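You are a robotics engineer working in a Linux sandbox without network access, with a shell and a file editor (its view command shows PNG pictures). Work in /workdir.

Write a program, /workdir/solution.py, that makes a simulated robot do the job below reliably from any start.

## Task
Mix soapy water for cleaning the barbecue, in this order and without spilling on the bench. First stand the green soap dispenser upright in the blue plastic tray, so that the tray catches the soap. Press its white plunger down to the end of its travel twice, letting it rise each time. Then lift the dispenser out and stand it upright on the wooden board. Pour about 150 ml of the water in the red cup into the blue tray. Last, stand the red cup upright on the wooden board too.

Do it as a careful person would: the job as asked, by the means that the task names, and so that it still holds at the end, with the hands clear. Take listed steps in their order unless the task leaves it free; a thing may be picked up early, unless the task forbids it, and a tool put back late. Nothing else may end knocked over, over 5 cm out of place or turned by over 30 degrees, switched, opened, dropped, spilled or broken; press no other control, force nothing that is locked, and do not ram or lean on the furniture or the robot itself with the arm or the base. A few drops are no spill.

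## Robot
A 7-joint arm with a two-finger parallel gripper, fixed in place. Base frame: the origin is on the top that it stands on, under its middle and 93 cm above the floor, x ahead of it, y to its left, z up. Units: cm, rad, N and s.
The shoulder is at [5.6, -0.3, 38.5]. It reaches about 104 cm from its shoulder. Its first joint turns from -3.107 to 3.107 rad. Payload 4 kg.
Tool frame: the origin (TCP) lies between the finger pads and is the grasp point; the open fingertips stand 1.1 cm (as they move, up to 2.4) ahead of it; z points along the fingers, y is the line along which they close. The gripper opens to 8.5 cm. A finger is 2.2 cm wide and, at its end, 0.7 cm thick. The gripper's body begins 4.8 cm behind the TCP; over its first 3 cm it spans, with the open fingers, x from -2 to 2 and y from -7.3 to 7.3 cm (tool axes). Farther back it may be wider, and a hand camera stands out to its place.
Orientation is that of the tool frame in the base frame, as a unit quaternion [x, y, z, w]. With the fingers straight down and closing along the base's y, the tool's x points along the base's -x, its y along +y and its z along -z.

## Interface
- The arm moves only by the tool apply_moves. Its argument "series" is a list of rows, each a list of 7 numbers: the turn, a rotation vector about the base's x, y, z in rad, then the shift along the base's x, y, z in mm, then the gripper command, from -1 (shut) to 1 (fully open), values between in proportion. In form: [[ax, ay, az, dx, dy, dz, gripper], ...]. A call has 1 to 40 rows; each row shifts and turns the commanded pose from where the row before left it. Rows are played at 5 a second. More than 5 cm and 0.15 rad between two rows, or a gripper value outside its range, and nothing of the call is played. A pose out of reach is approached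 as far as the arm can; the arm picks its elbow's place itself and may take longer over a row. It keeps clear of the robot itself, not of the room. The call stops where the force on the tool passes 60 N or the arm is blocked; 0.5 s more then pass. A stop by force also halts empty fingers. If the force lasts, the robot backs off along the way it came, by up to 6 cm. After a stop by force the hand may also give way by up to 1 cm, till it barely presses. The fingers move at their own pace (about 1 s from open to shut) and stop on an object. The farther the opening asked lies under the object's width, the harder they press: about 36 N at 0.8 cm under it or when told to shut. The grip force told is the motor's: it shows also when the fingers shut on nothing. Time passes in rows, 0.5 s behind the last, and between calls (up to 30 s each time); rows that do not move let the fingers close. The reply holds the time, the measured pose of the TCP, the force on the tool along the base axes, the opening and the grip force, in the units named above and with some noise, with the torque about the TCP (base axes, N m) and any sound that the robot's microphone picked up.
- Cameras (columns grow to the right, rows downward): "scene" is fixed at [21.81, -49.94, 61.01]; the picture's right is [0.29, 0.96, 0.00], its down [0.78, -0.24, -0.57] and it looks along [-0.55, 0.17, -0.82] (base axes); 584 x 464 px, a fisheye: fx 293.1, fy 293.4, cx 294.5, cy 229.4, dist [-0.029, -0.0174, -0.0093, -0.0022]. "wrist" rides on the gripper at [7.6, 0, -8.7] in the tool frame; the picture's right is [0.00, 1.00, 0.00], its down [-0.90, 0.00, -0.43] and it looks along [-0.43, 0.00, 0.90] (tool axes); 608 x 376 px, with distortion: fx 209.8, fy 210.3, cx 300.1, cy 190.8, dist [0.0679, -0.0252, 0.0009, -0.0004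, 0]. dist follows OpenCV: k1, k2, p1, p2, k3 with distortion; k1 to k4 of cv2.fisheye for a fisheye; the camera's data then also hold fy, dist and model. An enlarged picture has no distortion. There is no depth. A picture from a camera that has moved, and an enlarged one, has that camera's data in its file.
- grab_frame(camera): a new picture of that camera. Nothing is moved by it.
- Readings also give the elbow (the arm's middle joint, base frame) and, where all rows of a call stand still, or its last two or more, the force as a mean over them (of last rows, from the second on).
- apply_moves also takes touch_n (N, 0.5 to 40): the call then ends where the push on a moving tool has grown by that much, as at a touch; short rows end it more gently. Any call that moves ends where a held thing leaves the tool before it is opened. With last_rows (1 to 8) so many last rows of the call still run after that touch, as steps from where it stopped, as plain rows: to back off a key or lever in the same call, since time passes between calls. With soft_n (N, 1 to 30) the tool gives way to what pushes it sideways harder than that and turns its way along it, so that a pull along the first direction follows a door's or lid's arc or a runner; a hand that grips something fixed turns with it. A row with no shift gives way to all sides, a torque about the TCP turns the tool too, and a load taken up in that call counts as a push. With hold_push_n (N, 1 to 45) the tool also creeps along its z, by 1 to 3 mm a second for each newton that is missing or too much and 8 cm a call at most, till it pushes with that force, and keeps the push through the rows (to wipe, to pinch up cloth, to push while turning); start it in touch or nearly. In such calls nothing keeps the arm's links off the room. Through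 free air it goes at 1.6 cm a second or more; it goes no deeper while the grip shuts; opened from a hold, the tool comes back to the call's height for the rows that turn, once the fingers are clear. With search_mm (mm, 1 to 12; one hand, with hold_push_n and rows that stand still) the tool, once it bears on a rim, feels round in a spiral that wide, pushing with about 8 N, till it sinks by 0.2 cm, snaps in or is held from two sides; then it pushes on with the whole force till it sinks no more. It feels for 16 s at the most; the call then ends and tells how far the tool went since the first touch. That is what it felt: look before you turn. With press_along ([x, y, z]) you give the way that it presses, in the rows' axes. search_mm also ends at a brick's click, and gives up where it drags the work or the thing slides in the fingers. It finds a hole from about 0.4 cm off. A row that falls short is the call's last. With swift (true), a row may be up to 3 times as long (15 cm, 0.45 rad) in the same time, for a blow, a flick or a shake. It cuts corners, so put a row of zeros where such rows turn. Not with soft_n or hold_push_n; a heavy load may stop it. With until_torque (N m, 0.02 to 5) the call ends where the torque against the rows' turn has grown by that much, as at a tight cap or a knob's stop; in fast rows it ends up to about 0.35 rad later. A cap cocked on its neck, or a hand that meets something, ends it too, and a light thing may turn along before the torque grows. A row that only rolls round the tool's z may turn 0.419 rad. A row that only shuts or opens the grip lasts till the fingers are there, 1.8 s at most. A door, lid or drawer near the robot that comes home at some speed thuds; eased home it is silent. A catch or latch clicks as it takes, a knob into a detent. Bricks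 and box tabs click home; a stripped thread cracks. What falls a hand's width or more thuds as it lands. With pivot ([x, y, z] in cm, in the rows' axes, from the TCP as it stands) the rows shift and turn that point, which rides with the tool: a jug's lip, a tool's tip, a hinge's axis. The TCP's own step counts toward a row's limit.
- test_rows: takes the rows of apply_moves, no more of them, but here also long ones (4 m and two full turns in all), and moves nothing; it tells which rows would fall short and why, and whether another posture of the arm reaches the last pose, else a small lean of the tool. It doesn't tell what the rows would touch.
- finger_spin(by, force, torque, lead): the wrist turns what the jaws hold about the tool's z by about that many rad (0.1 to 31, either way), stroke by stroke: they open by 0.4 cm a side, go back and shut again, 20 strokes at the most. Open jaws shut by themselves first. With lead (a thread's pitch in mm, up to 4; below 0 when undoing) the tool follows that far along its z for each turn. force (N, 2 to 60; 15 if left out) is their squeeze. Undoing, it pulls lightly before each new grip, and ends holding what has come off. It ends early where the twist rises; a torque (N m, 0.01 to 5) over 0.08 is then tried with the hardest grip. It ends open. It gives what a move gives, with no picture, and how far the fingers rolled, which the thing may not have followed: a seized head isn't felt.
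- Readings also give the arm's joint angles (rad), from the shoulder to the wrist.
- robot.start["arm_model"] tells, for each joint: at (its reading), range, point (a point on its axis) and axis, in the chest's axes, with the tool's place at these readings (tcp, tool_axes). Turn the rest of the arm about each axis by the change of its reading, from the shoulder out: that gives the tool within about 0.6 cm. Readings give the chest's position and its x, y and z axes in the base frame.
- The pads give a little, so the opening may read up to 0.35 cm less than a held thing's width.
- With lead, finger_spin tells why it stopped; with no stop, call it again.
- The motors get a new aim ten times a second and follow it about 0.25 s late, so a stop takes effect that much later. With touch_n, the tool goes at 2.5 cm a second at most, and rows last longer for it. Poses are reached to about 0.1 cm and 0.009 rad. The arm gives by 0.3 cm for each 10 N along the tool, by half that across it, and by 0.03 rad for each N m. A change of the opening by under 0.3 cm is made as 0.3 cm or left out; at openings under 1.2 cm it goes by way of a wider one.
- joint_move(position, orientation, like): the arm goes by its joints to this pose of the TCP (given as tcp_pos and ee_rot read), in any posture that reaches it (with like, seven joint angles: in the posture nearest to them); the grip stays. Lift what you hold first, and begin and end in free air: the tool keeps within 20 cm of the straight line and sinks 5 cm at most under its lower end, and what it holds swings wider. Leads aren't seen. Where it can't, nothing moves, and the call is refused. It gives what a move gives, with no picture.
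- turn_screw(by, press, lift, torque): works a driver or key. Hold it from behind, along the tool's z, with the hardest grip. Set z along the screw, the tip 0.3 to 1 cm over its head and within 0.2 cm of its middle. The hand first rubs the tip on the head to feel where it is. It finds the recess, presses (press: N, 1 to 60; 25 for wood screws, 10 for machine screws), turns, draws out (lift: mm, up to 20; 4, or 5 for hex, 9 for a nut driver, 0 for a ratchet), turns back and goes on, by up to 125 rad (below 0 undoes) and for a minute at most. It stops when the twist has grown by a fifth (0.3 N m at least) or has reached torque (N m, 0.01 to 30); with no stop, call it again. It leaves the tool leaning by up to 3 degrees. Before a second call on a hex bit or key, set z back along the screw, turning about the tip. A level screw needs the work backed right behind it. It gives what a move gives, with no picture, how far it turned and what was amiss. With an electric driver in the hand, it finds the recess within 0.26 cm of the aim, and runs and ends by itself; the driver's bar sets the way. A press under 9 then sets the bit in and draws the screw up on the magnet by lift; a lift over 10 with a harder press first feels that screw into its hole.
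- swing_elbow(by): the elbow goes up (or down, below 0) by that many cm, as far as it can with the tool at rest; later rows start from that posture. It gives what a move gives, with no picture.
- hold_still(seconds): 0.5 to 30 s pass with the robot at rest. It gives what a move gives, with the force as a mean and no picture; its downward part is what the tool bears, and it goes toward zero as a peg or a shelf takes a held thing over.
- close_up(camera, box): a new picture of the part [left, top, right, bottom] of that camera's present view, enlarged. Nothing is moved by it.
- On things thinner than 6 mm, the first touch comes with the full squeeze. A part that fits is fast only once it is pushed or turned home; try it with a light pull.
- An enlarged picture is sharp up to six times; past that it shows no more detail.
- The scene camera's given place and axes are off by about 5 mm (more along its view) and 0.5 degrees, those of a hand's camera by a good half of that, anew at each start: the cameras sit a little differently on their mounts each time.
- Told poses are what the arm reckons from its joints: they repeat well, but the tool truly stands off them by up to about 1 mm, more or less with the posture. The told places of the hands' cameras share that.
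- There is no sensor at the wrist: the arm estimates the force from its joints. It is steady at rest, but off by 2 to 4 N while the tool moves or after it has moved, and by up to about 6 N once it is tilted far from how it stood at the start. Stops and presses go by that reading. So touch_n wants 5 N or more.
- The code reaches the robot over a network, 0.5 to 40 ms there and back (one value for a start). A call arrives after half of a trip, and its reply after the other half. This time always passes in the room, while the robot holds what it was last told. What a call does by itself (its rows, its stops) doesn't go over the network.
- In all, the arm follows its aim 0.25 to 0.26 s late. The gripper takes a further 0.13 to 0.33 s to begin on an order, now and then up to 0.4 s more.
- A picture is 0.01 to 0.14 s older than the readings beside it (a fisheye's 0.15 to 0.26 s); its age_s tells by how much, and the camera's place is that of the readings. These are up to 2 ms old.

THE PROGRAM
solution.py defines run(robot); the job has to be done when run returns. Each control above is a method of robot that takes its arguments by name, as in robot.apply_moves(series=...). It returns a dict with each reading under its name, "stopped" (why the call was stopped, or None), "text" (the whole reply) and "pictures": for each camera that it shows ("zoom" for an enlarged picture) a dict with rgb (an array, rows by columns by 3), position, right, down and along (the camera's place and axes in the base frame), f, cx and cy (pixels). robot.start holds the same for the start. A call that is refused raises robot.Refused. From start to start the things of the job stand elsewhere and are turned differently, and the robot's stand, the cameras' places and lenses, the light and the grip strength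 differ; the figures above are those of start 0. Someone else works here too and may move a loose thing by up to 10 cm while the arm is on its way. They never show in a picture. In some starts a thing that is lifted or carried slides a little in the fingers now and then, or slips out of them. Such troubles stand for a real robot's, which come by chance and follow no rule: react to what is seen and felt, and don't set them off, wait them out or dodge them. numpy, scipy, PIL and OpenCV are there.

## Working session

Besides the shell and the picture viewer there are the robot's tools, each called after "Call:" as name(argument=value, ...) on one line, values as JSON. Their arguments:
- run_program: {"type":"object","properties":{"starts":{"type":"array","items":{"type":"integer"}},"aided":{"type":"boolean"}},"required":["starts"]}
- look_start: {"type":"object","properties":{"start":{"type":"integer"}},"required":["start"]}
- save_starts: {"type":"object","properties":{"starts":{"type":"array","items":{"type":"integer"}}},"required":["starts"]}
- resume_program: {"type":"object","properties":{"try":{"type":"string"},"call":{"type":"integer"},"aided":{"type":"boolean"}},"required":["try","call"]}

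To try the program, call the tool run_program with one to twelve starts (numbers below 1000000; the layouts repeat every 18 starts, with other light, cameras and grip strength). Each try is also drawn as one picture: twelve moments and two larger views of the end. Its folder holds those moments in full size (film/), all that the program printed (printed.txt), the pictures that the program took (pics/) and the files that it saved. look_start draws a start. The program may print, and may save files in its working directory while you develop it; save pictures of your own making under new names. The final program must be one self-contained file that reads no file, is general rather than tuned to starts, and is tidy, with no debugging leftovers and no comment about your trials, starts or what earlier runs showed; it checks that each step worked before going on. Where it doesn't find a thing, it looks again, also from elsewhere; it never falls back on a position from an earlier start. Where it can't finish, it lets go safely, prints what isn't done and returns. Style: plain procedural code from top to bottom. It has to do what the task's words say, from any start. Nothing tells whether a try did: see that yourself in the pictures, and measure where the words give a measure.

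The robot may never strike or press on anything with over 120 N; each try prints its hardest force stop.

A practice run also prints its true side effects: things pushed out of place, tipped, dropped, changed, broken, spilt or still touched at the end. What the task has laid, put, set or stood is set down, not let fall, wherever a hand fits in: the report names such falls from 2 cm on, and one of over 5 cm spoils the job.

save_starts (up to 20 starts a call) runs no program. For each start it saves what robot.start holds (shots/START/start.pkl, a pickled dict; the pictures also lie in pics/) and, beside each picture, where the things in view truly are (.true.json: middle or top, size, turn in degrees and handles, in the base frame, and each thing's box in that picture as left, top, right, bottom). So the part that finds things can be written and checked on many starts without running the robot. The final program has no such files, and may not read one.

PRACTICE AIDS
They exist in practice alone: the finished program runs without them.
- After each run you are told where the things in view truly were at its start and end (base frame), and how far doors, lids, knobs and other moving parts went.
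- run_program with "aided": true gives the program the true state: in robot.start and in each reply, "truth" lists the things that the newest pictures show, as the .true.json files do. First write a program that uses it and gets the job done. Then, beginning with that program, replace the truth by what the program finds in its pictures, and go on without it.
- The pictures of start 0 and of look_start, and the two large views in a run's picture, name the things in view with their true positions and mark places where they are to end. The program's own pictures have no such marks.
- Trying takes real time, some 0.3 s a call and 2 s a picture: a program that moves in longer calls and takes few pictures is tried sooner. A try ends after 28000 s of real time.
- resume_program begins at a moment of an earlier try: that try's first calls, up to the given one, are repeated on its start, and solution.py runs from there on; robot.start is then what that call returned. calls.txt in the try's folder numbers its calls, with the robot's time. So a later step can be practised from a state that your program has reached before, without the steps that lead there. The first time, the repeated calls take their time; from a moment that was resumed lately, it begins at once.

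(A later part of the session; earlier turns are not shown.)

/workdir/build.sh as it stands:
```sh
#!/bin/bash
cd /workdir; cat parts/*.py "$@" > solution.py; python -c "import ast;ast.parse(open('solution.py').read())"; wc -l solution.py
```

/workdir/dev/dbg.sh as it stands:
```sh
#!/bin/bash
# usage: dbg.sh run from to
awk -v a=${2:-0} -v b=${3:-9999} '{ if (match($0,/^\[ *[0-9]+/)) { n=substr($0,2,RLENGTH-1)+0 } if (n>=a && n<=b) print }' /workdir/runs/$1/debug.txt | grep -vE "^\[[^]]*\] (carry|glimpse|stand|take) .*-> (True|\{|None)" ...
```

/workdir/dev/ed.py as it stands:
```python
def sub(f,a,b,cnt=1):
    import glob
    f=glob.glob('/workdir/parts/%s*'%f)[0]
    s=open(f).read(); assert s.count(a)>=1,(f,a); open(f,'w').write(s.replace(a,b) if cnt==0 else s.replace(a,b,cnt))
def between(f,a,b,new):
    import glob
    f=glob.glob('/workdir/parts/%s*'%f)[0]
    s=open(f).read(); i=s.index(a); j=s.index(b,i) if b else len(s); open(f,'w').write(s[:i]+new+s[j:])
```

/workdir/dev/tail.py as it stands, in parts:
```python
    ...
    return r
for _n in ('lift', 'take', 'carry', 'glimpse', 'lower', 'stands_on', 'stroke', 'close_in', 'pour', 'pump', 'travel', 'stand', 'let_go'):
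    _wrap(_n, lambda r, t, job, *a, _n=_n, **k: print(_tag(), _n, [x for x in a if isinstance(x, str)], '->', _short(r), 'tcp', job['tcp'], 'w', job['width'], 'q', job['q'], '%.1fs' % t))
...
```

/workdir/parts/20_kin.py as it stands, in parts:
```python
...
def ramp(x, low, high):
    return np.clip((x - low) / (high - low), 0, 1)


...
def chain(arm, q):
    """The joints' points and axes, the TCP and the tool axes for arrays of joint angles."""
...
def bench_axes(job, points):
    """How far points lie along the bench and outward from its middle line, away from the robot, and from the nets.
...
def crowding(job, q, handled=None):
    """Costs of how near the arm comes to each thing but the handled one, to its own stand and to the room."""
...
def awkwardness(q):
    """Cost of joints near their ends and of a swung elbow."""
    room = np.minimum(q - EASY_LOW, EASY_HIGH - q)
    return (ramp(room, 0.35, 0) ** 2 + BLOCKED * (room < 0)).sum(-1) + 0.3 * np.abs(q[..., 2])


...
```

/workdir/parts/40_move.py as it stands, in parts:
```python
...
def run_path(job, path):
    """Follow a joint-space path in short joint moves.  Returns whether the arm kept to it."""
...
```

```bash
cd /workdir/dev && python - <<'E'
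from ed import *
between('40','def duck(job):','# ---------------------------------------------------------------- looking','''def arm_line(arm, q):
    """Points along the arm, from the shoulder by the elbow and the wrist to the TCP."""
    points, _, tcp, _ = chain(arm, q)
    shares = ramp(np.abs(np.linspace(0, 3, 49)[:, None] - np.arange(4)), 1, 0)
    return shares @ np.append(points[..., 1::2, :], tcp[..., None, :], -2)


def duck(job):
    """If the arm stands close to the nets, take it clear of them through the room right below it, which is free."""
    now = arm_line(job["arm"], job["q"])
    if bench_axes(job, now)[2].min() > 5:
        return
    mean, spread = job["q"], 0.3
    for _ in range(8):
        goals = job["dice"].normal(mean, spread, (300, 7))
        paths = job["q"] + np.linspace(0, 1, 13)[:, None] * (goals[:, None] - job["q"])
        lines = arm_line(job["arm"], paths)
        intrusion = np.maximum(5 - bench_axes(job, lines)[2], 0)
        offsets = np.maximum(lines[intrusion > 0][:, None] - now, [-np.inf, -np.inf, 0])
        intrusion[intrusion > 0] = np.minimum(intrusion[intrusion > 0], np.linalg.norm(offsets, axis=-1).min(1))
        cost = 3 * intrusion.max((1, 2)) + crowding(job, goals).sum(-1) + 5 * ramp(lines[:, -1, -1, 2], 32, 22)
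        order = np.argsort(cost + awkwardness(goals) + np.linalg.norm(goals - job["q"], axis=1))
        mean, spread = goals[order[:20]].mean(0), 0.4 * spread + 0.6 * goals[order[:20]].std(0)
    run_path(job, paths[order[0]])


''')
E
OMP_NUM_THREADS=1 python ducktest.py 1 9 104 1017 125;  time OMP_NUM_THREADS=1 python ducktest.py "(1,)"
```

```text
9 bench [14.   20.    0.    1.57] [13.   20.25  1.57] duck hops 2
   0 gap 2.1 elbow [-31. -10.  75.] wrist [-10. -32.  65.] tcp [-10. -32.  34.] model -6.8
   1 gap 6.6 elbow [-33.  -4.  77.] wrist [-20. -23.  56.] tcp [-34. -11.  31.] model 1.0
   2 gap 8.1 elbow [-33.  -3.  77.] wrist [-21. -21.  54.] tcp [-37.  -6.  32.] model 2.8
   3 gap 8.3 elbow [-34.   3.  78.] wrist [-44. -17.  56.] tcp [-35.  -3.  30.] model 4.8
   4 gap 24.9 elbow [-33.   9.  78.] wrist [-59.   5.  61.] tcp [-49.  -2.  32.] model 17.9
104 bench [12.   20.    0.    1.57] [13.   22.5   1.57] duck hops 2
   0 gap 1.8 elbow [-31.  -9.  76.] wrist [-12. -32.  65.] tcp [-12. -32.  34.] model -8.1
   1 gap 6.2 elbow [-33.  -5.  78.] wrist [-20. -23.  56.] tcp [-35. -12.  31.] model -1.1
   2 gap 8.7 elbow [-33.  -3.  78.] wrist [-22. -20.  54.] tcp [-40.  -5.  34.] model 1.7
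   3 gap 7.9 elbow [-36.   3.  78.] wrist [-44. -18.  56.] tcp [-38.  -1.  31.] model 3.0
   4 gap 21.5 elbow [-36.   9.  78.] wrist [-60.   1.  60.] tcp [-48.  -2.  32.] model 13.0
1017 bench [12.   20.    0.    1.57] [13.   20.25  1.57] duck hops 2
   0 gap 2.4 elbow [-12. -10.  76.] wrist [-27. -35.  65.] tcp [-27. -35.  34.] model -8.1
   1 gap 4.6 elbow [-20. -24.  67.] wrist [-44. -29.  48.] tcp [-46.  -6.  27.] model -7.1
   2 gap 7.7 elbow [-31. -29.  58.] wrist [-52. -16.  39.] tcp [-45.  13.  33.] model 2.0
   3 gap 6.5 elbow [-43. -23.  58.] wrist [-58.  -2.  39.] tcp [-38.  21.  36.] model 1.9
   4 gap 9.9 elbow [-49. -10.  64.] wrist [-63.  14.  49.] tcp [-38.  20.  32.] model 3.3
125 bench [66. -2.  0.  0.] [67.5  -3.25  0.  ] duck hops 2
   0 gap 2.5 elbow [-64. -33.  60.] wrist [-36. -30.  73.] tcp [-36. -30.  42.] model -2.8
   1 gap 8.6 elbow [-67. -37.  51.] wrist [-39. -36.  66.] tcp [-28. -29.  38.] model 3.6
   2 gap 11.8 elbow [-68. -38.  46.] wrist [-41. -38.  62.] tcp [-25. -29.  37.] model 7.2
   3 gap 11.0 elbow [-67. -38.  45.] wrist [-38. -32.  55.] tcp [-28. -10.  35.] model 7.3
   4 gap 17.2 elbow [-61. -39.  42.] wrist [-35. -22.  47.] tcp [-35.   8.  38.] model 13.3
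duck 1 138 start gap min 0.12362477557320517 ducked 76 hops 3.0 t 1.3609319900000116 low 25.675106623956985 dq 1.0513893139361135
low []
[]
real	1m38.296s
user	2m53.253s
sys	0m6.057s
```

```bash
cd /workdir && sed -i "s/for _n in ('lift', /for _n in ('duck', 'lift', /" dev/tail.py && ./build.sh dev/tail.py
```

```text
1545 solution.py
```

Call:
run_program(starts=[125,54,86,104,1017,27,480,481,482,483,484,485])

```text
start 125: the program ran to its end; ended at 352 s after 221 calls; force stops 0; side effects: none; picture: runs/037_start125/film.png
truly, at the start (base frame, cm): dish soap dispenser middle [90.1, 2.2, 6.6], turned 119.0 degrees; blue plastic tray middle [55.3, 10.4, 2.8], turned -179.0 degrees; dish soap pump middle [91.2, 2.8, 16.5], slid to -0.0 (shut 0.0, open 1.3); wooden board middle [27.8, -10.5, 1.1], turned -80.0 degrees; plastic cup middle [95.5, -13.7, 5.0], turned 130.0 degrees
truly, at the end (base frame, cm): dish soap dispenser middle [26.1, 0.3, 8.8], turned 131.0 degrees; blue plastic tray middle [55.3, 10.4, 2.8], turned -179.0 degrees; dish soap pump middle [27.0, 1.1, 18.7], slid to -0.0 (shut 0.0, open 1.3); wooden board middle [27.8, -10.5, 1.1], turned -80.0 degrees; plastic cup middle [28.7, -16.1, 7.2], turned -1.0 degrees
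truly, parts that move: dish soap pump slides from 0 (shut) to 13 (open) mm: -0 at the start, -0 to 13 on the way, -0 at the end; top bench drawer slides from 0 (shut) to 330 (open) mm: 0 at the start, 0 to 0 on the way, 0 at the end
Poured about 153 of 198 ml.
All steps are done.

start 54: the program ran to its end; ended at 364 s after 238 calls; force stops 0; side effects: none; picture: runs/037_start54/film.png
truly, at the start (base frame, cm): dish soap dispenser middle [5.4, 32.6, 6.6], turned -31.0 degrees; blue plastic tray middle [25.7, -12.6, 2.8], turned -171.0 degrees; dish soap pump middle [4.8, 31.5, 16.5], slid to -0.0 (shut 0.0, open 1.3); wooden board middle [18.2, -54.5, 1.1], turned -151.0 degrees; plastic cup middle [16.7, 28.0, 5.0], turned 10.0 degrees
truly, at the end (base frame, cm): dish soap dispenser middle [27.9, -49.3, 8.8], turned 52.0 degrees; blue plastic tray middle [25.7, -12.6, 2.8], turned -171.0 degrees; dish soap pump middle [28.8, -50.0, 18.7], slid to -0.0 (shut 0.0, open 1.3); wooden board middle [18.2, -54.5, 1.1], turned -151.0 degrees; plastic cup middle [5.9, -54.6, 7.2], turned -99.0 degrees
truly, parts that move: dish soap pump slides from 0 (shut) to 13 (open) mm: -0 at the start, -0 to 13 on the way, -0 at the end; left grill knob turns from 0 (shut) to 180 (open) degrees: 0 at the start, 0 to 0 on the way, 0 at the end
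Poured about 152 of 207 ml.
All steps are done.

start 86: the program ran to its end; ended at 340 s after 210 calls; force stops 0; side effects: none; picture: runs/037_start86/film.png
truly, at the start (base frame, cm): dish soap dispenser middle [20.2, 34.2, 6.6], turned -167.0 degrees; blue plastic tray middle [28.9, 13.7, 2.8], turned -175.0 degrees; dish soap pump middle [19.9, 35.4, 16.5], slid to -0.0 (shut 0.0, open 1.3); wooden board middle [3.2, -36.3, 1.1], turned 111.0 degrees; plastic cup middle [18.5, 45.7, 5.0], turned 62.0 degrees
truly, at the end (base frame, cm): dish soap dispenser middle [-0.9, -25.5, 8.8], turned -30.0 degrees; blue plastic tray middle [28.9, 13.7, 2.8], turned -175.0 degrees; dish soap pump middle [-1.5, -26.6, 18.7], slid to -0.0 (shut 0.0, open 1.3); wooden board middle [3.2, -36.3, 1.1], turned 111.0 degrees; plastic cup middle [6.7, -46.7, 7.2], turned -118.0 degrees
truly, parts that move: dish soap pump slides from 0 (shut) to 13 (open) mm: -0 at the start, -0 to 13 on the way, -0 at the end; left grill knob turns from 0 (shut) to 180 (open) degrees: 0 at the start, 0 to 0 on the way, 0 at the end
Poured about 151 of 207 ml.
All steps are done.

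start 104: the program ran to its end; ended at 316 s after 195 calls; force stops 0; side effects: none; picture: runs/037_start104/film.png
truly, at the start (base frame, cm): dish soap dispenser middle [20.2, 34.2, 6.6], turned -167.0 degrees; blue plastic tray middle [28.9, 13.7, 2.8], turned -175.0 degrees; dish soap pump middle [19.9, 35.4, 16.5], slid to -0.0 (shut 0.0, open 1.3); wooden board middle [3.2, -36.3, 1.1], turned 111.0 degrees; plastic cup middle [18.5, 45.7, 5.0], turned 62.0 degrees
truly, at the end (base frame, cm): dish soap dispenser middle [-0.5, -25.9, 8.8], turned -10.0 degrees; blue plastic tray middle [28.9, 13.7, 2.8], turned -175.0 degrees; dish soap pump middle [-0.7, -27.2, 18.7], slid to -0.0 (shut 0.0, open 1.3); wooden board middle [3.2, -36.3, 1.1], turned 111.0 degrees; plastic cup middle [7.4, -46.5, 7.2], turned -120.0 degrees
truly, parts that move: dish soap pump slides from 0 (shut) to 13 (open) mm: -0 at the start, -0 to 13 on the way, -0 at the end
Poured about 147 of 208 ml.
All steps are done.

start 1017: the program ran to its end; ended at 417 s after 259 calls; force stops 0; side effects: none; picture: runs/037_start1017/film.png
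truly, at the start (base frame, cm): dish soap dispenser middle [0.6, 33.3, 6.6], turned 52.0 degrees; blue plastic tray middle [28.0, 19.1, 2.8], turned -100.0 degrees; dish soap pump middle [1.6, 32.5, 16.5], slid to -0.0 (shut 0.0, open 1.3); wooden board middle [21.2, -37.8, 1.1], turned 70.0 degrees; plastic cup middle [14.9, 49.5, 5.0], turned 111.0 degrees
truly, at the end (base frame, cm): dish soap dispenser middle [24.8, -27.4, 8.8], turned -102.0 degrees; blue plastic tray middle [28.0, 19.1, 2.8], turned -100.0 degrees; dish soap pump middle [23.6, -27.2, 18.7], slid to -0.0 (shut 0.0, open 1.3); wooden board middle [21.2, -37.8, 1.1], turned 70.0 degrees; plastic cup middle [22.1, -50.0, 7.2], turned -46.0 degrees
truly, parts that move: dish soap pump slides from 0 (shut) to 13 (open) mm: -0 at the start, -0 to 13 on the way, -0 at the end
Poured about 151 of 198 ml.
All steps are done.

start 27: the program ran to its end; ended at 393 s after 254 calls; force stops 0; side effects: none; picture: runs/037_start27/film.png
truly, at the start (base frame, cm): dish soap dispenser middle [0.6, 33.3, 6.6], turned 52.0 degrees; blue plastic tray middle [28.0, 19.1, 2.8], turned -100.0 degrees; dish soap pump middle [1.6, 32.5, 16.5], slid to -0.0 (shut 0.0, open 1.3); wooden board middle [21.2, -37.8, 1.1], turned 70.0 degrees; plastic cup middle [14.9, 49.5, 5.0], turned 111.0 degrees
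truly, at the end (base frame, cm): dish soap dispenser middle [17.5, -48.9, 8.8], turned -87.0 degrees; blue plastic tray middle [28.0, 19.1, 2.8], turned -100.0 degrees; dish soap pump middle [16.3, -49.0, 18.7], slid to -0.0 (shut 0.0, open 1.3); wooden board middle [21.2, -37.8, 1.1], turned 70.0 degrees; plastic cup middle [22.8, -32.4, 7.2], turned -13.0 degrees
truly, parts that move: dish soap pump slides from 0 (shut) to 13 (open) mm: -0 at the start, -0 to 13 on the way, -0 at the end; left grill knob turns from 0 (shut) to 180 (open) degrees: 0 at the start, 0 to 0 on the way, 0 at the end
Poured about 152 of 198 ml.
All steps are done.

start 480: the program ran to its end; ended at 455 s after 291 calls; force stops 0; side effects: none; picture: runs/037_start480/film.png
truly, at the start (base frame, cm): dish soap dispenser middle [98.8, 14.6, 6.6], turned 11.0 degrees; blue plastic tray middle [68.8, 10.6, 2.8], turned -91.0 degrees; dish soap pump middle [99.0, 13.4, 16.5], slid to -0.0 (shut 0.0, open 1.3); wooden board middle [34.0, -3.0, 1.1], turned 56.0 degrees; plastic cup middle [104.2, -9.8, 5.0], turned -20.0 degrees
truly, at the end (base frame, cm): dish soap dispenser middle [26.4, -11.4, 8.8], turned -87.0 degrees; blue plastic tray middle [68.8, 10.6, 2.8], turned -92.0 degrees; dish soap pump middle [25.2, -11.4, 18.7], slid to -0.0 (shut 0.0, open 1.3); wooden board middle [34.0, -3.0, 1.1], turned 56.0 degrees; plastic cup middle [40.0, 6.2, 7.2], turned 79.0 degrees
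truly, parts that move: dish soap pump slides from 0 (shut) to 13 (open) mm: -0 at the start, -0 to 13 on the way, -0 at the end; top bench drawer slides from 0 (shut) to 330 (open) mm: 0 at the start, 0 to 0 on the way, 0 at the end
stop 65 the held thing left the tool; the comman
Poured about 156 of 197 ml.
All steps are done.

start 481: the program ran to its end; ended at 327 s after 201 calls; force stops 0; side effects: none; picture: runs/037_start481/film.png
truly, at the start (base frame, cm): dish soap dispenser middle [95.8, 15.3, 6.6], turned 31.0 degrees; blue plastic tray middle [76.9, 3.9, 2.8], turned 127.0 degrees; dish soap pump middle [96.4, 14.2, 16.5], slid to -0.0 (shut 0.0, open 1.3); wooden board middle [31.0, -1.1, 1.1], turned 108.0 degrees; plastic cup middle [99.4, -7.2, 5.0], turned 27.0 degrees
truly, at the end (base frame, cm): dish soap dispenser middle [34.5, -12.2, 8.8], turned -35.0 degrees; blue plastic tray middle [76.9, 3.9, 2.8], turned 127.0 degrees; dish soap pump middle [33.8, -13.2, 18.7], slid to -0.0 (shut 0.0, open 1.3); wooden board middle [31.0, -1.1, 1.1], turned 108.0 degrees; plastic cup middle [27.8, 8.9, 7.2], turned -162.0 degrees
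truly, parts that move: dish soap pump slides from 0 (shut) to 13 (open) mm: -0 at the start, -0 to 13 on the way, -0 at the end; top bench drawer slides from 0 (shut) to 330 (open) mm: 0 at the start, 0 to 0 on the way, 0 at the end
Poured about 145 of 207 ml.
All steps are done.

start 482: the program ran to its end; ended at 315 s after 203 calls; force stops 0; side effects: none; picture: runs/037_start482/film.png
truly, at the start (base frame, cm): dish soap dispenser middle [20.2, 34.2, 6.6], turned -167.0 degrees; blue plastic tray middle [28.9, 13.7, 2.8], turned -175.0 degrees; dish soap pump middle [19.9, 35.4, 16.5], slid to -0.0 (shut 0.0, open 1.3); wooden board middle [3.2, -36.3, 1.1], turned 111.0 degrees; plastic cup middle [18.5, 45.7, 5.0], turned 62.0 degrees
truly, at the end (base frame, cm): dish soap dispenser middle [7.0, -46.5, 8.8], turned -15.0 degrees; blue plastic tray middle [28.9, 13.7, 2.8], turned -175.0 degrees; dish soap pump middle [6.7, -47.7, 18.7], slid to -0.0 (shut 0.0, open 1.3); wooden board middle [3.2, -36.3, 1.1], turned 111.0 degrees; plastic cup middle [1.4, -31.3, 7.2], turned -137.0 degrees
truly, parts that move: dish soap pump slides from 0 (shut) to 13 (open) mm: -0 at the start, -0 to 13 on the way, -0 at the end
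Poured about 151 of 205 ml.
All steps are done.

start 483: the program ran to its end; ended at 327 s after 198 calls; force stops 0; side effects: none; picture: runs/037_start483/film.png
truly, at the start (base frame, cm): dish soap dispenser middle [58.3, 44.4, 6.6], turned 2.0 degrees; blue plastic tray middle [35.0, 43.9, 2.8], turned -141.0 degrees; dish soap pump middle [58.4, 43.1, 16.5], slid to -0.0 (shut 0.0, open 1.3); wooden board middle [35.5, 7.9, 1.1], turned -139.0 degrees; plastic cup middle [63.5, 55.7, 5.0], turned 73.0 degrees
truly, at the end (base frame, cm): dish soap dispenser middle [44.1, 14.7, 8.8], turned 108.0 degrees; blue plastic tray middle [35.0, 43.9, 2.8], turned -141.0 degrees; dish soap pump middle [45.3, 15.1, 18.7], slid to -0.0 (shut 0.0, open 1.3); wooden board middle [35.5, 7.9, 1.1], turned -139.0 degrees; plastic cup middle [23.7, 4.8, 7.2], turned -87.0 degrees
truly, parts that move: dish soap pump slides from 0 (shut) to 13 (open) mm: -0 at the start, -0 to 13 on the way, -0 at the end
Poured about 151 of 198 ml.
All steps are done.

start 484: the program ran to its end; ended at 510 s after 331 calls; force stops 0; side effects: none; picture: runs/037_start484/film.png
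truly, at the start (base frame, cm): dish soap dispenser middle [46.2, -18.0, 6.6], turned -17.0 degrees; blue plastic tray middle [49.8, -41.8, 2.8], turned 126.0 degrees; dish soap pump middle [45.8, -19.2, 16.5], slid to -0.0 (shut 0.0, open 1.3); wooden board middle [76.9, -69.3, 1.1], turned 161.0 degrees; plastic cup middle [25.7, -21.3, 5.0], turned -45.0 degrees
truly, at the end (base frame, cm): dish soap dispenser middle [73.3, -61.8, 8.8], turned 84.0 degrees; blue plastic tray middle [49.9, -41.8, 2.8], turned 126.0 degrees; dish soap pump middle [74.5, -62.0, 18.7], slid to -0.0 (shut 0.0, open 1.3); wooden board middle [76.9, -69.3, 1.1], turned 161.0 degrees; plastic cup middle [64.1, -70.6, 7.2], turned 89.0 degrees
truly, parts that move: dish soap pump slides from 0 (shut) to 13 (open) mm: -0 at the start, -0 to 13 on the way, -0 at the end; top bench drawer slides from 0 (shut) to 330 (open) mm: 0 at the start, 0 to 0 on the way, 0 at the end
Poured about 157 of 201 ml.
All steps are done.

start 485: the program ran to its end; ended at 389 s after 243 calls; force stops 0; side effects: none; picture: runs/037_start485/film.png
truly, at the start (base frame, cm): dish soap dispenser middle [90.1, 2.2, 6.6], turned 119.0 degrees; blue plastic tray middle [55.3, 10.4, 2.8], turned -179.0 degrees; dish soap pump middle [91.2, 2.8, 16.5], slid to -0.0 (shut 0.0, open 1.3); wooden board middle [27.8, -10.5, 1.1], turned -80.0 degrees; plastic cup middle [95.5, -13.7, 5.0], turned 130.0 degrees
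truly, at the end (base frame, cm): dish soap dispenser middle [28.8, -16.5, 8.8], turned -64.0 degrees; blue plastic tray middle [55.3, 10.4, 2.8], turned -179.0 degrees; dish soap pump middle [27.7, -17.0, 18.7], slid to -0.0 (shut 0.0, open 1.3); wooden board middle [27.8, -10.5, 1.1], turned -80.0 degrees; plastic cup middle [26.7, -0.4, 7.2], turned -95.0 degrees
truly, parts that move: dish soap pump slides from 0 (shut) to 13 (open) mm: -0 at the start, -0 to 13 on the way, -0 at the end; top bench drawer slides from 0 (shut) to 330 (open) mm: 0 at the start, 0 to 0 on the way, 0 at the end
stop 118 the held thing left the tool; the comman
Poured about 155 of 207 ml.
All steps are done.
```

```bash
cd /workdir && cat > dev/odd.sh <<'E'
#!/bin/bash
for r in /workdir/runs/$1*; do
 o=$(grep -E "STOPPED|REFUSED|UNSEEN|toppled|\-> (False|None) " $r/debug.txt | grep -vE "\] (let_go|duck|pump|pour|stand) " | sed -E "s/ tcp .*//; s/ \[\]//; s/'//g; s/  +/ /g; s/; the commanded.*//; s/^\[ *([0-9]+) +[0-9.]+s\]/\1/; s/ MOVED.*//" | cut -c1-70 | tr '\n' '|')
 echo "${r##*start}: $o" | cut -c1-${2:-700}
done
E
chmod +x dev/odd.sh; dev/odd.sh 037; dev/odd.sh 032
```

```text
1017:  REFUSED 16 joint_move it found no way there; nothing moved| REFUSED 17 joint_move it found no way there; nothing moved| REFUSED 89 joint_move it found no way there; nothing moved|149 look boar@(21.3,-37.8) q0.61 s0.13 UNSEEN |
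104:  REFUSED 8 joint_move it found no way there; nothing moved|
125: 
27:  REFUSED 9 joint_move it found no way there; nothing moved|37 close_in [dispenser] -> False|39 take [dispenser] -> False| REFUSED 48 joint_move it found no way there; nothing moved| toppled [-6. 40.47 5.87] [0.05 0.05 1. ] q0.62 4.1s|53 look boar@(21.4,-37.8) q0.00 s0.00 UNSEEN|
480:  STOPPED 65 joint_move the held thing left the tool|65 travel -> None|67 carry [tray] -> None| toppled [ 80.99 -13.12 5.66] [-0.03 0.07 1. ] q0.59 4.5s|188 look boar@(32.6,-2.3) q0.45 s0.14 UNSEEN |203 look boar@(32.6,-2.3) q0.46 s0.14 UNSEEN |212 look boar@(32.6,-2.3) q0.54 s0.12 UNSEEN |212 glimpse [board] -> False|
481:  REFUSED 131 joint_move it found no way there; nothing moved|
482:  REFUSED 8 joint_move it found no way there; nothing moved| REFUSED 9 joint_move it found no way there; nothing moved|
483: 
484: 36 close_in [dispenser] -> False|38 take [dispenser] -> False| toppled [ 41.9 -25.15 6.26] [-0. -0.05 1. ] q0.58 5.2s|80 lift -> False|88 take [dispenser] -> False| toppled [ 41.97 -25.13 6.26] [ 0. -0.03 1. ] q0.57 2.8s|236 lift -> False|244 take [cup] -> False|
485:  STOPPED 118 joint_move the held thing left the tool|118 travel -> None|120 carry [board] -> None| toppled [ 59.04 -15.38 5.37] [-0.04 0.03 1. ] q0.72 2.8s| REFUSED 237 joint_move it found no way there; nothing moved|
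54:  REFUSED 10 joint_move it found no way there; nothing moved|
86: 
432:  STOPPED 109 apply_moves stopped in row 9: the held thing left the too|109 lift -> False|109 lower -> False|111 take [dispenser] -> False| toppled [ 22.71 -12.87 6.3 ] [-0.02 -0.05 1. ] q0.59 2.4s|
433: 
435: 
437: 
438: 
441: 
444:  REFUSED 28 joint_move it found no way there; nothing moved|
445: 
446: 50 lift -> False|55 take [dispenser] -> False| toppled [20.44 34.03 6.37] [-0.12 0.03 0.99] q0.54 2.4s|68 look boar@(3.1,-36.2) q0.00 s0.00 UNSEEN| REFUSED 177 joint_move it found no way there; nothing moved|
449: 
456:  REFUSED 8 joint_move it found no way there; nothing moved| REFUSED 45 joint_move it found no way there; nothing moved| REFUSED 46 joint_move it found no way there; nothing moved| REFUSED 47 joint_move it found no way there; nothing moved| REFUSED 48 joint_move it found no way there; nothing moved| REFUSED 49 joint_move it found no way there; nothing moved| STOPPED 67 joint_move the held thing left the tool|67 travel -> None|69 carry [tray] -> None| toppled [ 7.75 -23.46 5.87] [0.02 0.03 1. ] q0.62 2.4s|101 lift -> False|106 take [dispenser] -> False| toppled [ 7.68 -23.62 6.23] [0.01 0.02 1. ] q0.64 2.4s|
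462: grep: warning: stray \ before -
grep: warning: stray \ before -
grep: warning: stray \ before -
grep: warning: stray \ before -
grep: warning: stray \ before -
grep: warning: stray \ before -
grep: warning: stray \ before -
grep: warning: stray \ before -
grep: warning: stray \ before -
grep: warning: stray \ before -
grep: warning: stray \ before -
grep: warning: stray \ before -
grep: warning: stray \ before -
grep: warning: stray \ before -
grep: warning: stray \ before -
grep: warning: stray \ before -
grep: warning: stray \ before -
grep: warning: stray \ before -
grep: warning: stray \ before -
grep: warning: stray \ before -
grep: warning: stray \ before -
grep: warning: stray \ before -
grep: warning: stray \ before -
grep: warning: stray \ before -
```

```bash
cd /workdir && sed -i 's/\\-> (False/-> (False/' dev/odd.sh; dev/dbg.sh 032_start456 36 62 170 | grep -v spout; echo; dev/dbg.sh 037_start484 74 88 140 | grep -E "load|lift|close|lower"; dev/dbg.sh 037_start484 230 246 140 | grep -E "load|lift|close|lower"; grep -h REFUSED runs/0[23]*/debug.txt | cut -c14- | sed -E 's/^[0-9]* //' | sort | uniq -c
```

```text
[ 42 67.5s] travel {cost: 1.53} tcp [ 4.8 -20.87 41.56] w 8.53 q [-0.3 -0.65 0.62 2.14 0.46 1.41 -0.59]
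[ 43 67.5s] look disp@(5.8,-24.4) q0.93 s1.00 m0.3 
 REFUSED 45 joint_move it found no way there; nothing moved
 REFUSED 46 joint_move it found no way there; nothing moved
 REFUSED 47 joint_move it found no way there; nothing moved
 REFUSED 48 joint_move it found no way there; nothing moved
 REFUSED 49 joint_move it found no way there; nothing moved
[ 58 88.3s] travel {dip: 0.73, turn: 0.56, heading: 2.97, cost: 3.6} tcp [ 14.93 -26.07 16.09] w 8.53 q [-1.28 1.07 -0.82 1.88 -2.27 -1.57 -0.28]
[ 59 88.3s] look disp@(5.6,-24.4) q0.97 s1.00 m0.3 
[ 61 91.1s] look disp@(5.6,-24.4) q0.83 s1.00 m0.0 

[ 78 136.6s] close_in [dispenser] -> True tcp [ 42.02 -25.05 7.63] w 7.49 q [-0.27 1.23 -0.34 1.62 -1.96 -1.4 0.18]
[ 80 138.8s] load grip 9.8 foot z 3.4
[ 80 138.8s] lift False tcp [ 41.92 -25.07 13.18] w 7.44 q [-0.28 1.11 -0.35 1.67 -2. -1.44 0.24]
[ 81 138.8s] load grip 9.8 foot z 3.4
[ 86 144.4s] load grip 9.8 foot z 0.2
[ 86 144.4s] lower True tcp [ 41.96 -24.98 9.92] w 7.44 q [-0.27 1.18 -0.35 1.66 -1.97 -1.41 0.19]
[234 373.1s] close_in [cup] -> True tcp [ 25.8 -21.31 7.28] w 7.01 q [ 0.17 1.44 0.87 1.63 -0.31 1.26 -2.21]
[236 374.8s] load grip 8.9 foot z 3.8
[236 374.8s] lift False tcp [ 25.83 -21.25 12.7 ] w 7.15 q [ 0.2 1.33 0.93 1.69 -0.25 1.3 -2.17]
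[237 374.8s] load grip 8.8 foot z 3.9
[242 380.5s] load grip 8.8 foot z 0.1
[242 380.5s] lower True tcp [ 25.94 -21.14 8.94] w 7.15 q [ 0.19 1.41 0.89 1.64 -0.29 1.28 -2.21]
     44 joint_move it found no way there; nothing moved
      9 oint_move it found no way there; nothing moved
```

```bash
cd /workdir && cat build.sh && wc -l parts/* && cat parts/40_move.py
```

```text
#!/bin/bash
cd /workdir; cat parts/*.py "$@" > solution.py; python -c "import ast;ast.parse(open('solution.py').read())"; wc -l solution.py
   84 parts/10_head.py
  273 parts/20_kin.py
  258 parts/30_see.py
  310 parts/40_move.py
  298 parts/50_task.py
   94 parts/55_upright.py
  112 parts/60_pour.py
   29 parts/90_run.py
 1458 total


# ---------------------------------------------------------------- moving

def noted(job, reply):
    job.update(q=np.array(reply["joint angles"]), tcp=np.array(reply["tcp_pos"]), width=reply["width"],
               tool=Rotation.from_quat(reply["ee_rot"]).as_matrix(), force=np.array(reply["wrist_force"]))
    return reply


def slipped_out(job):
    return job["held"] is not None and job["width"] < LEAST_WIDTH[job["held"]["name"]]


def play(job, tcp, tool, **options):
    """Move through poses, one a row.  Returns why the arm stopped, or None."""
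    turns = Rotation.from_matrix([job["tool"], *np.broadcast_to(tool, (len(tcp), 3, 3))])
    shifts = 10 * np.diff(np.vstack([job["tcp"], tcp]), axis=0)
    rows = np.column_stack([(turns[1:] * turns[:-1].inv()).as_rotvec(), shifts, np.full(len(tcp), job["grip"])])
    for first in range(0, len(rows), 40):
        stopped = noted(job, job["robot"].apply_moves(series=rows[first:first + 40].tolist(), **options))["stopped"]
        if stopped:
            return stopped
    return None


def glide(job, tcp, tool, step=2.0, **options):
    """Move straight to a pose, by `step` cm a row at most."""
    turn = Rotation.from_matrix(tool @ job["tool"].T).as_rotvec()
    rows = int(max(np.linalg.norm(tcp - job["tcp"]) / step, np.linalg.norm(turn) / 0.08)) + 1
    shares = np.arange(1, rows + 1)[:, None] / rows
    tools = Rotation.from_rotvec(shares * turn).as_matrix() @ job["tool"]
    return play(job, job["tcp"] + shares * (tcp - job["tcp"]), tools, **options)


def squeeze(name):
    """The gripper command that holds a thing firmly."""
    return 2 * (LEAST_WIDTH[name] - 0.3) / 8.5 - 1


def set_grip(job, command):
    job["grip"] = command
    noted(job, job["robot"].apply_moves(series=[[0, 0, 0, 0, 0, 0, command]] * 4))


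def wait(job, seconds):
    noted(job, job["robot"].hold_still(seconds=seconds))


def run_path(job, path):
    """Follow a joint-space path in short joint moves.  Returns whether the arm kept to it."""
    _, _, tcp, tool = chain(job["arm"], path)
    most_turn, most_shift = (0.3, 9.0) if job["held"] else (0.45, np.inf)
    for i, q in enumerate(path[1:], 1):
        if (i + 1 < len(path) and np.abs(path[i + 1] - job["q"]).max() < most_turn
                and np.linalg.norm(tcp[i + 1] - job["tcp"]) < most_shift):
            continue
        turn = Rotation.from_matrix(tool[i]).as_quat().tolist()
        try:
            reply = noted(job, job["robot"].joint_move(position=tcp[i].tolist(), orientation=turn, like=q.tolist()))
        except job["robot"].Refused:
            return False
        if reply["stopped"] or np.abs(job["q"] - q).max() > 0.35 or slipped_out(job):
            return False
    return True


def travel(job, ways):
    """Go to the first pose of the cheapest way that has a clear path.  Returns that way, or None."""
    cost, first = ways["cost"], ways["q"]
    for _ in range(6):
        if not len(cost) or slipped_out(job):
            break
        near = np.argsort(cost + (0.6 if job["held"] else 0.3) * np.linalg.norm(first - job["q"], axis=1))[:150]
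        _, faults, direct = judged_paths(job, first[near], np.zeros((3, 8)))
        rating, found = cost[near] + direct - faults + np.minimum(faults, 1.5 + 0.01 * faults), []
        while len(found) < 4 and not any(fault < 1.0 for _, fault, _, _ in found):
            best = near[rating.argmin()]
            path, fault = route(job, first[best])
            found.append((ways["cost"][best] + fault, fault, best, path))
            penalty = 1.5 * ramp(np.abs(first - first[best]).max(1), 1.5, 0.2)
            cost, rating = cost + penalty, rating + penalty[near]
        _, fault, best, path = min(found, key=lambda option: option[0])
        if fault < BLOCKED and run_path(job, path):
            return {key: values[best] for key, values in ways.items()}
    return None


def arm_line(arm, q):
    """Points along the arm, from the shoulder by the elbow and the wrist to the TCP."""
    points, _, tcp, _ = chain(arm, q)
    shares = ramp(np.abs(np.linspace(0, 3, 49)[:, None] - np.arange(4)), 1, 0)
    return shares @ np.append(points[..., 1::2, :], tcp[..., None, :], -2)


def duck(job):
    """If the arm stands close to the nets, take it clear of them through the room right below it, which is free."""
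    now = arm_line(job["arm"], job["q"])
    if bench_axes(job, now)[2].min() > 5:
        return
    mean, spread = job["q"], 0.3
    for _ in range(8):
        goals = job["dice"].normal(mean, spread, (300, 7))
        paths = job["q"] + np.linspace(0, 1, 13)[:, None] * (goals[:, None] - job["q"])
        lines = arm_line(job["arm"], paths)
        intrusion = np.maximum(5 - bench_axes(job, lines)[2], 0)
        offsets = np.maximum(lines[intrusion > 0][:, None] - now, [-np.inf, -np.inf, 0])
        intrusion[intrusion > 0] = np.minimum(intrusion[intrusion > 0], np.linalg.norm(offsets, axis=-1).min(1))
        cost = 3 * intrusion.max((1, 2)) + crowding(job, goals).sum(-1) + 5 * ramp(lines[:, -1, -1, 2], 32, 22)
        order = np.argsort(cost + awkwardness(goals) + np.linalg.norm(goals - job["q"], axis=1))
        mean, spread = goals[order[:20]].mean(0), 0.4 * spread + 0.6 * goals[order[:20]].std(0)
    run_path(job, paths[order[0]])


# ---------------------------------------------------------------- looking

def picture(job, camera="wrist"):
    return as_view(job, job["robot"].grab_frame(camera=camera)["pictures"][camera], camera == "wrist")


def on_free_bench(job, name, place):
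    """Whether a place lies on the bench and is not that of another standing thing."""
    others = [other for key, other in job["things"].items() if key in ("cup", "bottle", "dispenser") and key != name]
    clear = name in ("tray", "board") or all(np.linalg.norm(other[:2] - place[:2]) > 5.5 for other in others)
    return clear and outside(*local(job["things"]["bench"], place[:3])[:2], 85, 25.5, 0) < 0


def support_at(job, place):
    """What a thing at this place stands on."""
    for name in ("tray", "board"):
        if outside(*local(job["things"][name], place[:3])[:2], *SHAPES[name][0][1:]) < 0:
            return name
    return "bench"


def found_near(job, view, name, old):
    """A thing's place in one picture, at or near an old place; the fit's quality and the share of the outline seen."""
    place, quality, share = fitted(view, name, old)
    if quality < SEEN[name] + 0.15:
        other, other_quality = located([view], name, old, 13, old[2], lambda p: on_free_bench(job, name, p))
        if other_quality > max(quality + 0.08, SEEN[name] + 0.05):
            return fitted(view, name, other)
    return place, quality, share


def update_things(job, view, wanted):
    """Note what one picture shows of the wanted thing, and of others that have clearly been moved.

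    Returns how far the wanted thing is from its last known place, or None if it is not seen.
    """
    shift = None
    for name in SEEN:
        old = job["things"].get(name)
        if old is None or np.linalg.norm(view["position"] - old[:3]) > 90:
            continue
        place, quality, share = found_near(job, view, name, old)
        if name in GRIP_WIDTH and place[2] != SUPPORTS[support_at(job, place)][0]:
            place = np.array([*place[:2], SUPPORTS[support_at(job, place)][0], place[3]])
            place, quality, share = fitted(view, name, place)
        moved = np.linalg.norm(place[:2] - old[:2])
        if name == wanted and quality >= SEEN[name] and share > 0.2:
            job["things"][name], shift = place, moved
        elif moved > 3 and quality >= 0.55 and share > 0.5:
            job["things"][name] = place
        if name == "dispenser":
            job["things"][name][3] = old[3]
        if name == "cup":
            blank_cup(view, job["things"][name])
    return shift


def look_at_load(job):
    """Note how far the held thing has slid in the fingers.  Returns the height of its foot."""
    held, job["view"] = job["held"], picture(job)
    foot, axes = job["tcp"] + job["tool"] @ held["foot"], job["tool"] @ held["axes"]
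    fits = [held_foot(job["view"], held["name"], foot - slide * axes[:, 2], axes) for slide in (0.0, 2.2)]
    foot, _ = max(fits + [(foot, 0.28)], key=lambda fit: fit[1])
    held["foot"] = (foot - job["tcp"]) @ job["tool"]
    return foot[2]


def settled_look(job, name):
    """Look until a thing is seen at rest.  Returns how far it is from where it was thought to be, or None."""
    before = job["things"][name].copy()
    for _ in range(6):
        job["view"] = picture(job)
        moved = update_things(job, job["view"], name)
        if moved is None:
            return None
        if moved < 0.5:
            return np.linalg.norm(job["things"][name][:2] - before[:2])
        wait(job, 0.6)
    return None


def go_and_see(job, target, distances, avoid=()):
    """Take the hand camera to a place from which it sees a point, away from the given camera places."""
    heading, dip, distance = combinations(HEADINGS, np.radians([35, 50, 65, 80]), distances)
    tool = facing(heading, dip)
    sight = tool @ (CAMERA_ALONG - 0.22 * CAMERA_DOWN)
    camera = target - distance[:, None] * sight
    line = target + np.linspace(0.1, 1, 10)[:, None, None] * (camera - target)
    extra = 1.5 * ramp(-sight[:, 2], 0.95, 0.5) + 0.02 * distance
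    for x, y, _, length, width, radius, height in STAND:
        hidden = (outside(line[..., 0] - x, line[..., 1] - y, length, width, radius) < 1) & (line[..., 2] < height)
        extra = extra + 3 * hidden.any(0)
    for place in avoid:
        extra = extra + 3 * ramp(np.linalg.norm(camera - place, axis=1), 25, 8)
    return travel(job, stances(job, (camera - tool @ CAMERA)[:, None], tool[:, None], extra)) is not None


def glimpse(job, name, later):
    """On the way to later poses, stop where the camera sees a thing past the load, and look at it."""
    place, view = job["things"][name], picture(job)
    height, length, width, _ = SHAPES[name][-1]
    rim = place[:3] + height * UP + np.clip(1.4 * AROUND, -1, 1) * [length, width, 0] @ spin(UP, place[3]).T
    heading, bearing, distance = combinations(HEADINGS, [-1.1, -0.75, 0.75, 1.1], [19.0, 26.0, 34.0])
    tcp = place[:3] + 14.0 * UP - distance[:, None] * level(heading + bearing)
    tool = facing(heading, job["held"]["dip"])
    share = in_sight(view, view["tcp"] + (rim - tcp[:, None]) @ tool @ view["tool"].T).mean(1)
    extra = unsafe_to_carry(job, tcp) + 0.02 * distance + 2 * ramp(share, 0.8, 0.5) + 10 * ramp(share, 0.5, 0.2)
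    for _ in range(3):
        if travel(job, chained(stances(job, tcp[:, None], tool[:, None], extra), later)) is None:
            return False
        if settled_look(job, name) is not None:
            return True
        extra = extra + 3 * ramp(np.linalg.norm(tcp - job["tcp"], axis=1), 15, 5)
    return False


def scene_shift(job, name, view):
    """How far the scene camera shows the tray or the board from where it showed it last, or None if it can't tell."""
    before = job["scene"].get(name)
    place, quality, share = found_near(job, view, name, job["things"][name] if before is None else before)
    if quality < SEEN[name] + 0.08 or share < 0.2:
        return None
    job["scene"][name] = place
    if before is None:
        return None
    shift = np.linalg.norm(place[:2] - before[:2])
    if shift > 3:
        job["things"][name] = place.copy()
    return shift


def survey(job, views):
    """Look along the bench with the hand camera, from above whatever stands on it, and find the things."""
    things = job["things"]
    things["bench"] = things["unknown"] = guesses(views, "bench", np.zeros(2), 76, 0.0, 1)[0]
    duck(job)
    along, across, _ = local(things["bench"], job["arm"]["point"][0])
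    first, last = np.clip([along - 90, along + 90], -66, 66)
    stops = [(s, -0.7 * across * ramp(abs(s - along), 30, 15), 0)
             for s in np.linspace(first, last, int(np.ceil((last - first) / 33)) + 1)]
    hand_at = local(things["bench"], job["tcp"])[0]
    if abs(hand_at - stops[-1][0]) < abs(hand_at - stops[0][0]):
        stops.reverse()
    for repeat in range(2):
        for stop in stops[::-1] if repeat else stops:
            target = things["bench"][:3] + spin(UP, things["bench"][3]) @ stop
            if go_and_see(job, target, [48.0, 56.0], [view["position"] for view in views[2:]] if repeat else []):
                views.append(picture(job))
                things["bench"] = things["unknown"] = guesses(views, "bench", things["bench"], 30, 0.0, 1)[0]
        find_things(job, views)
        missing = [name for name in ("tray", "board", "dispenser", "cup") if name not in things]
        if not missing:
            del things["unknown"]
            job["camera_shift"] = np.median([camera_shift(view) for view in views[1:]], axis=0)
            for name in ("tray", "board"):
                scene_shift(job, name, views[0])
            return
    raise RuntimeError("did not find the " + " and the ".join(missing))


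def find_things(job, views):
    """Note the places of all things that the pictures show on the bench."""
    things = job["things"]
    for name in SEEN:
        things.pop(name, None)
    for name in SEEN:
        place, quality = located(views, name, things["bench"], 84, 0.0, lambda p: on_free_bench(job, name, p))
        if quality >= SEEN[name]:
            things[name] = place
            for view in views if name == "cup" else []:
                blank_cup(view, place)
    if "dispenser" in things:
        things["dispenser"][3], _ = spout_turn(views, things["dispenser"])


def inspect(job, name):
    """Go and look at a thing, from elsewhere if it is not seen.  Returns whether it is seen standing.

    For the dispenser, the direction of its spout is read too.
    """
    tried, views = [], []
    for _ in range(4):
        target = job["things"][name][:3] + 0.7 * SHAPES[name][-1][0] * UP
        if not go_and_see(job, target, [34.0, 42.0], tried):
            break
        tried.append(job["tcp"] + job["tool"] @ CAMERA)
        moved = settled_look(job, name)
        if moved is None:
            continue
        if name != "dispenser":
            return True
        views = [job["view"]] + (views if moved < 1.5 else [])
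        job["things"][name][3], clarity = spout_turn(views, job["things"][name])
        if clarity > 0.3:
            return True
    return False
```

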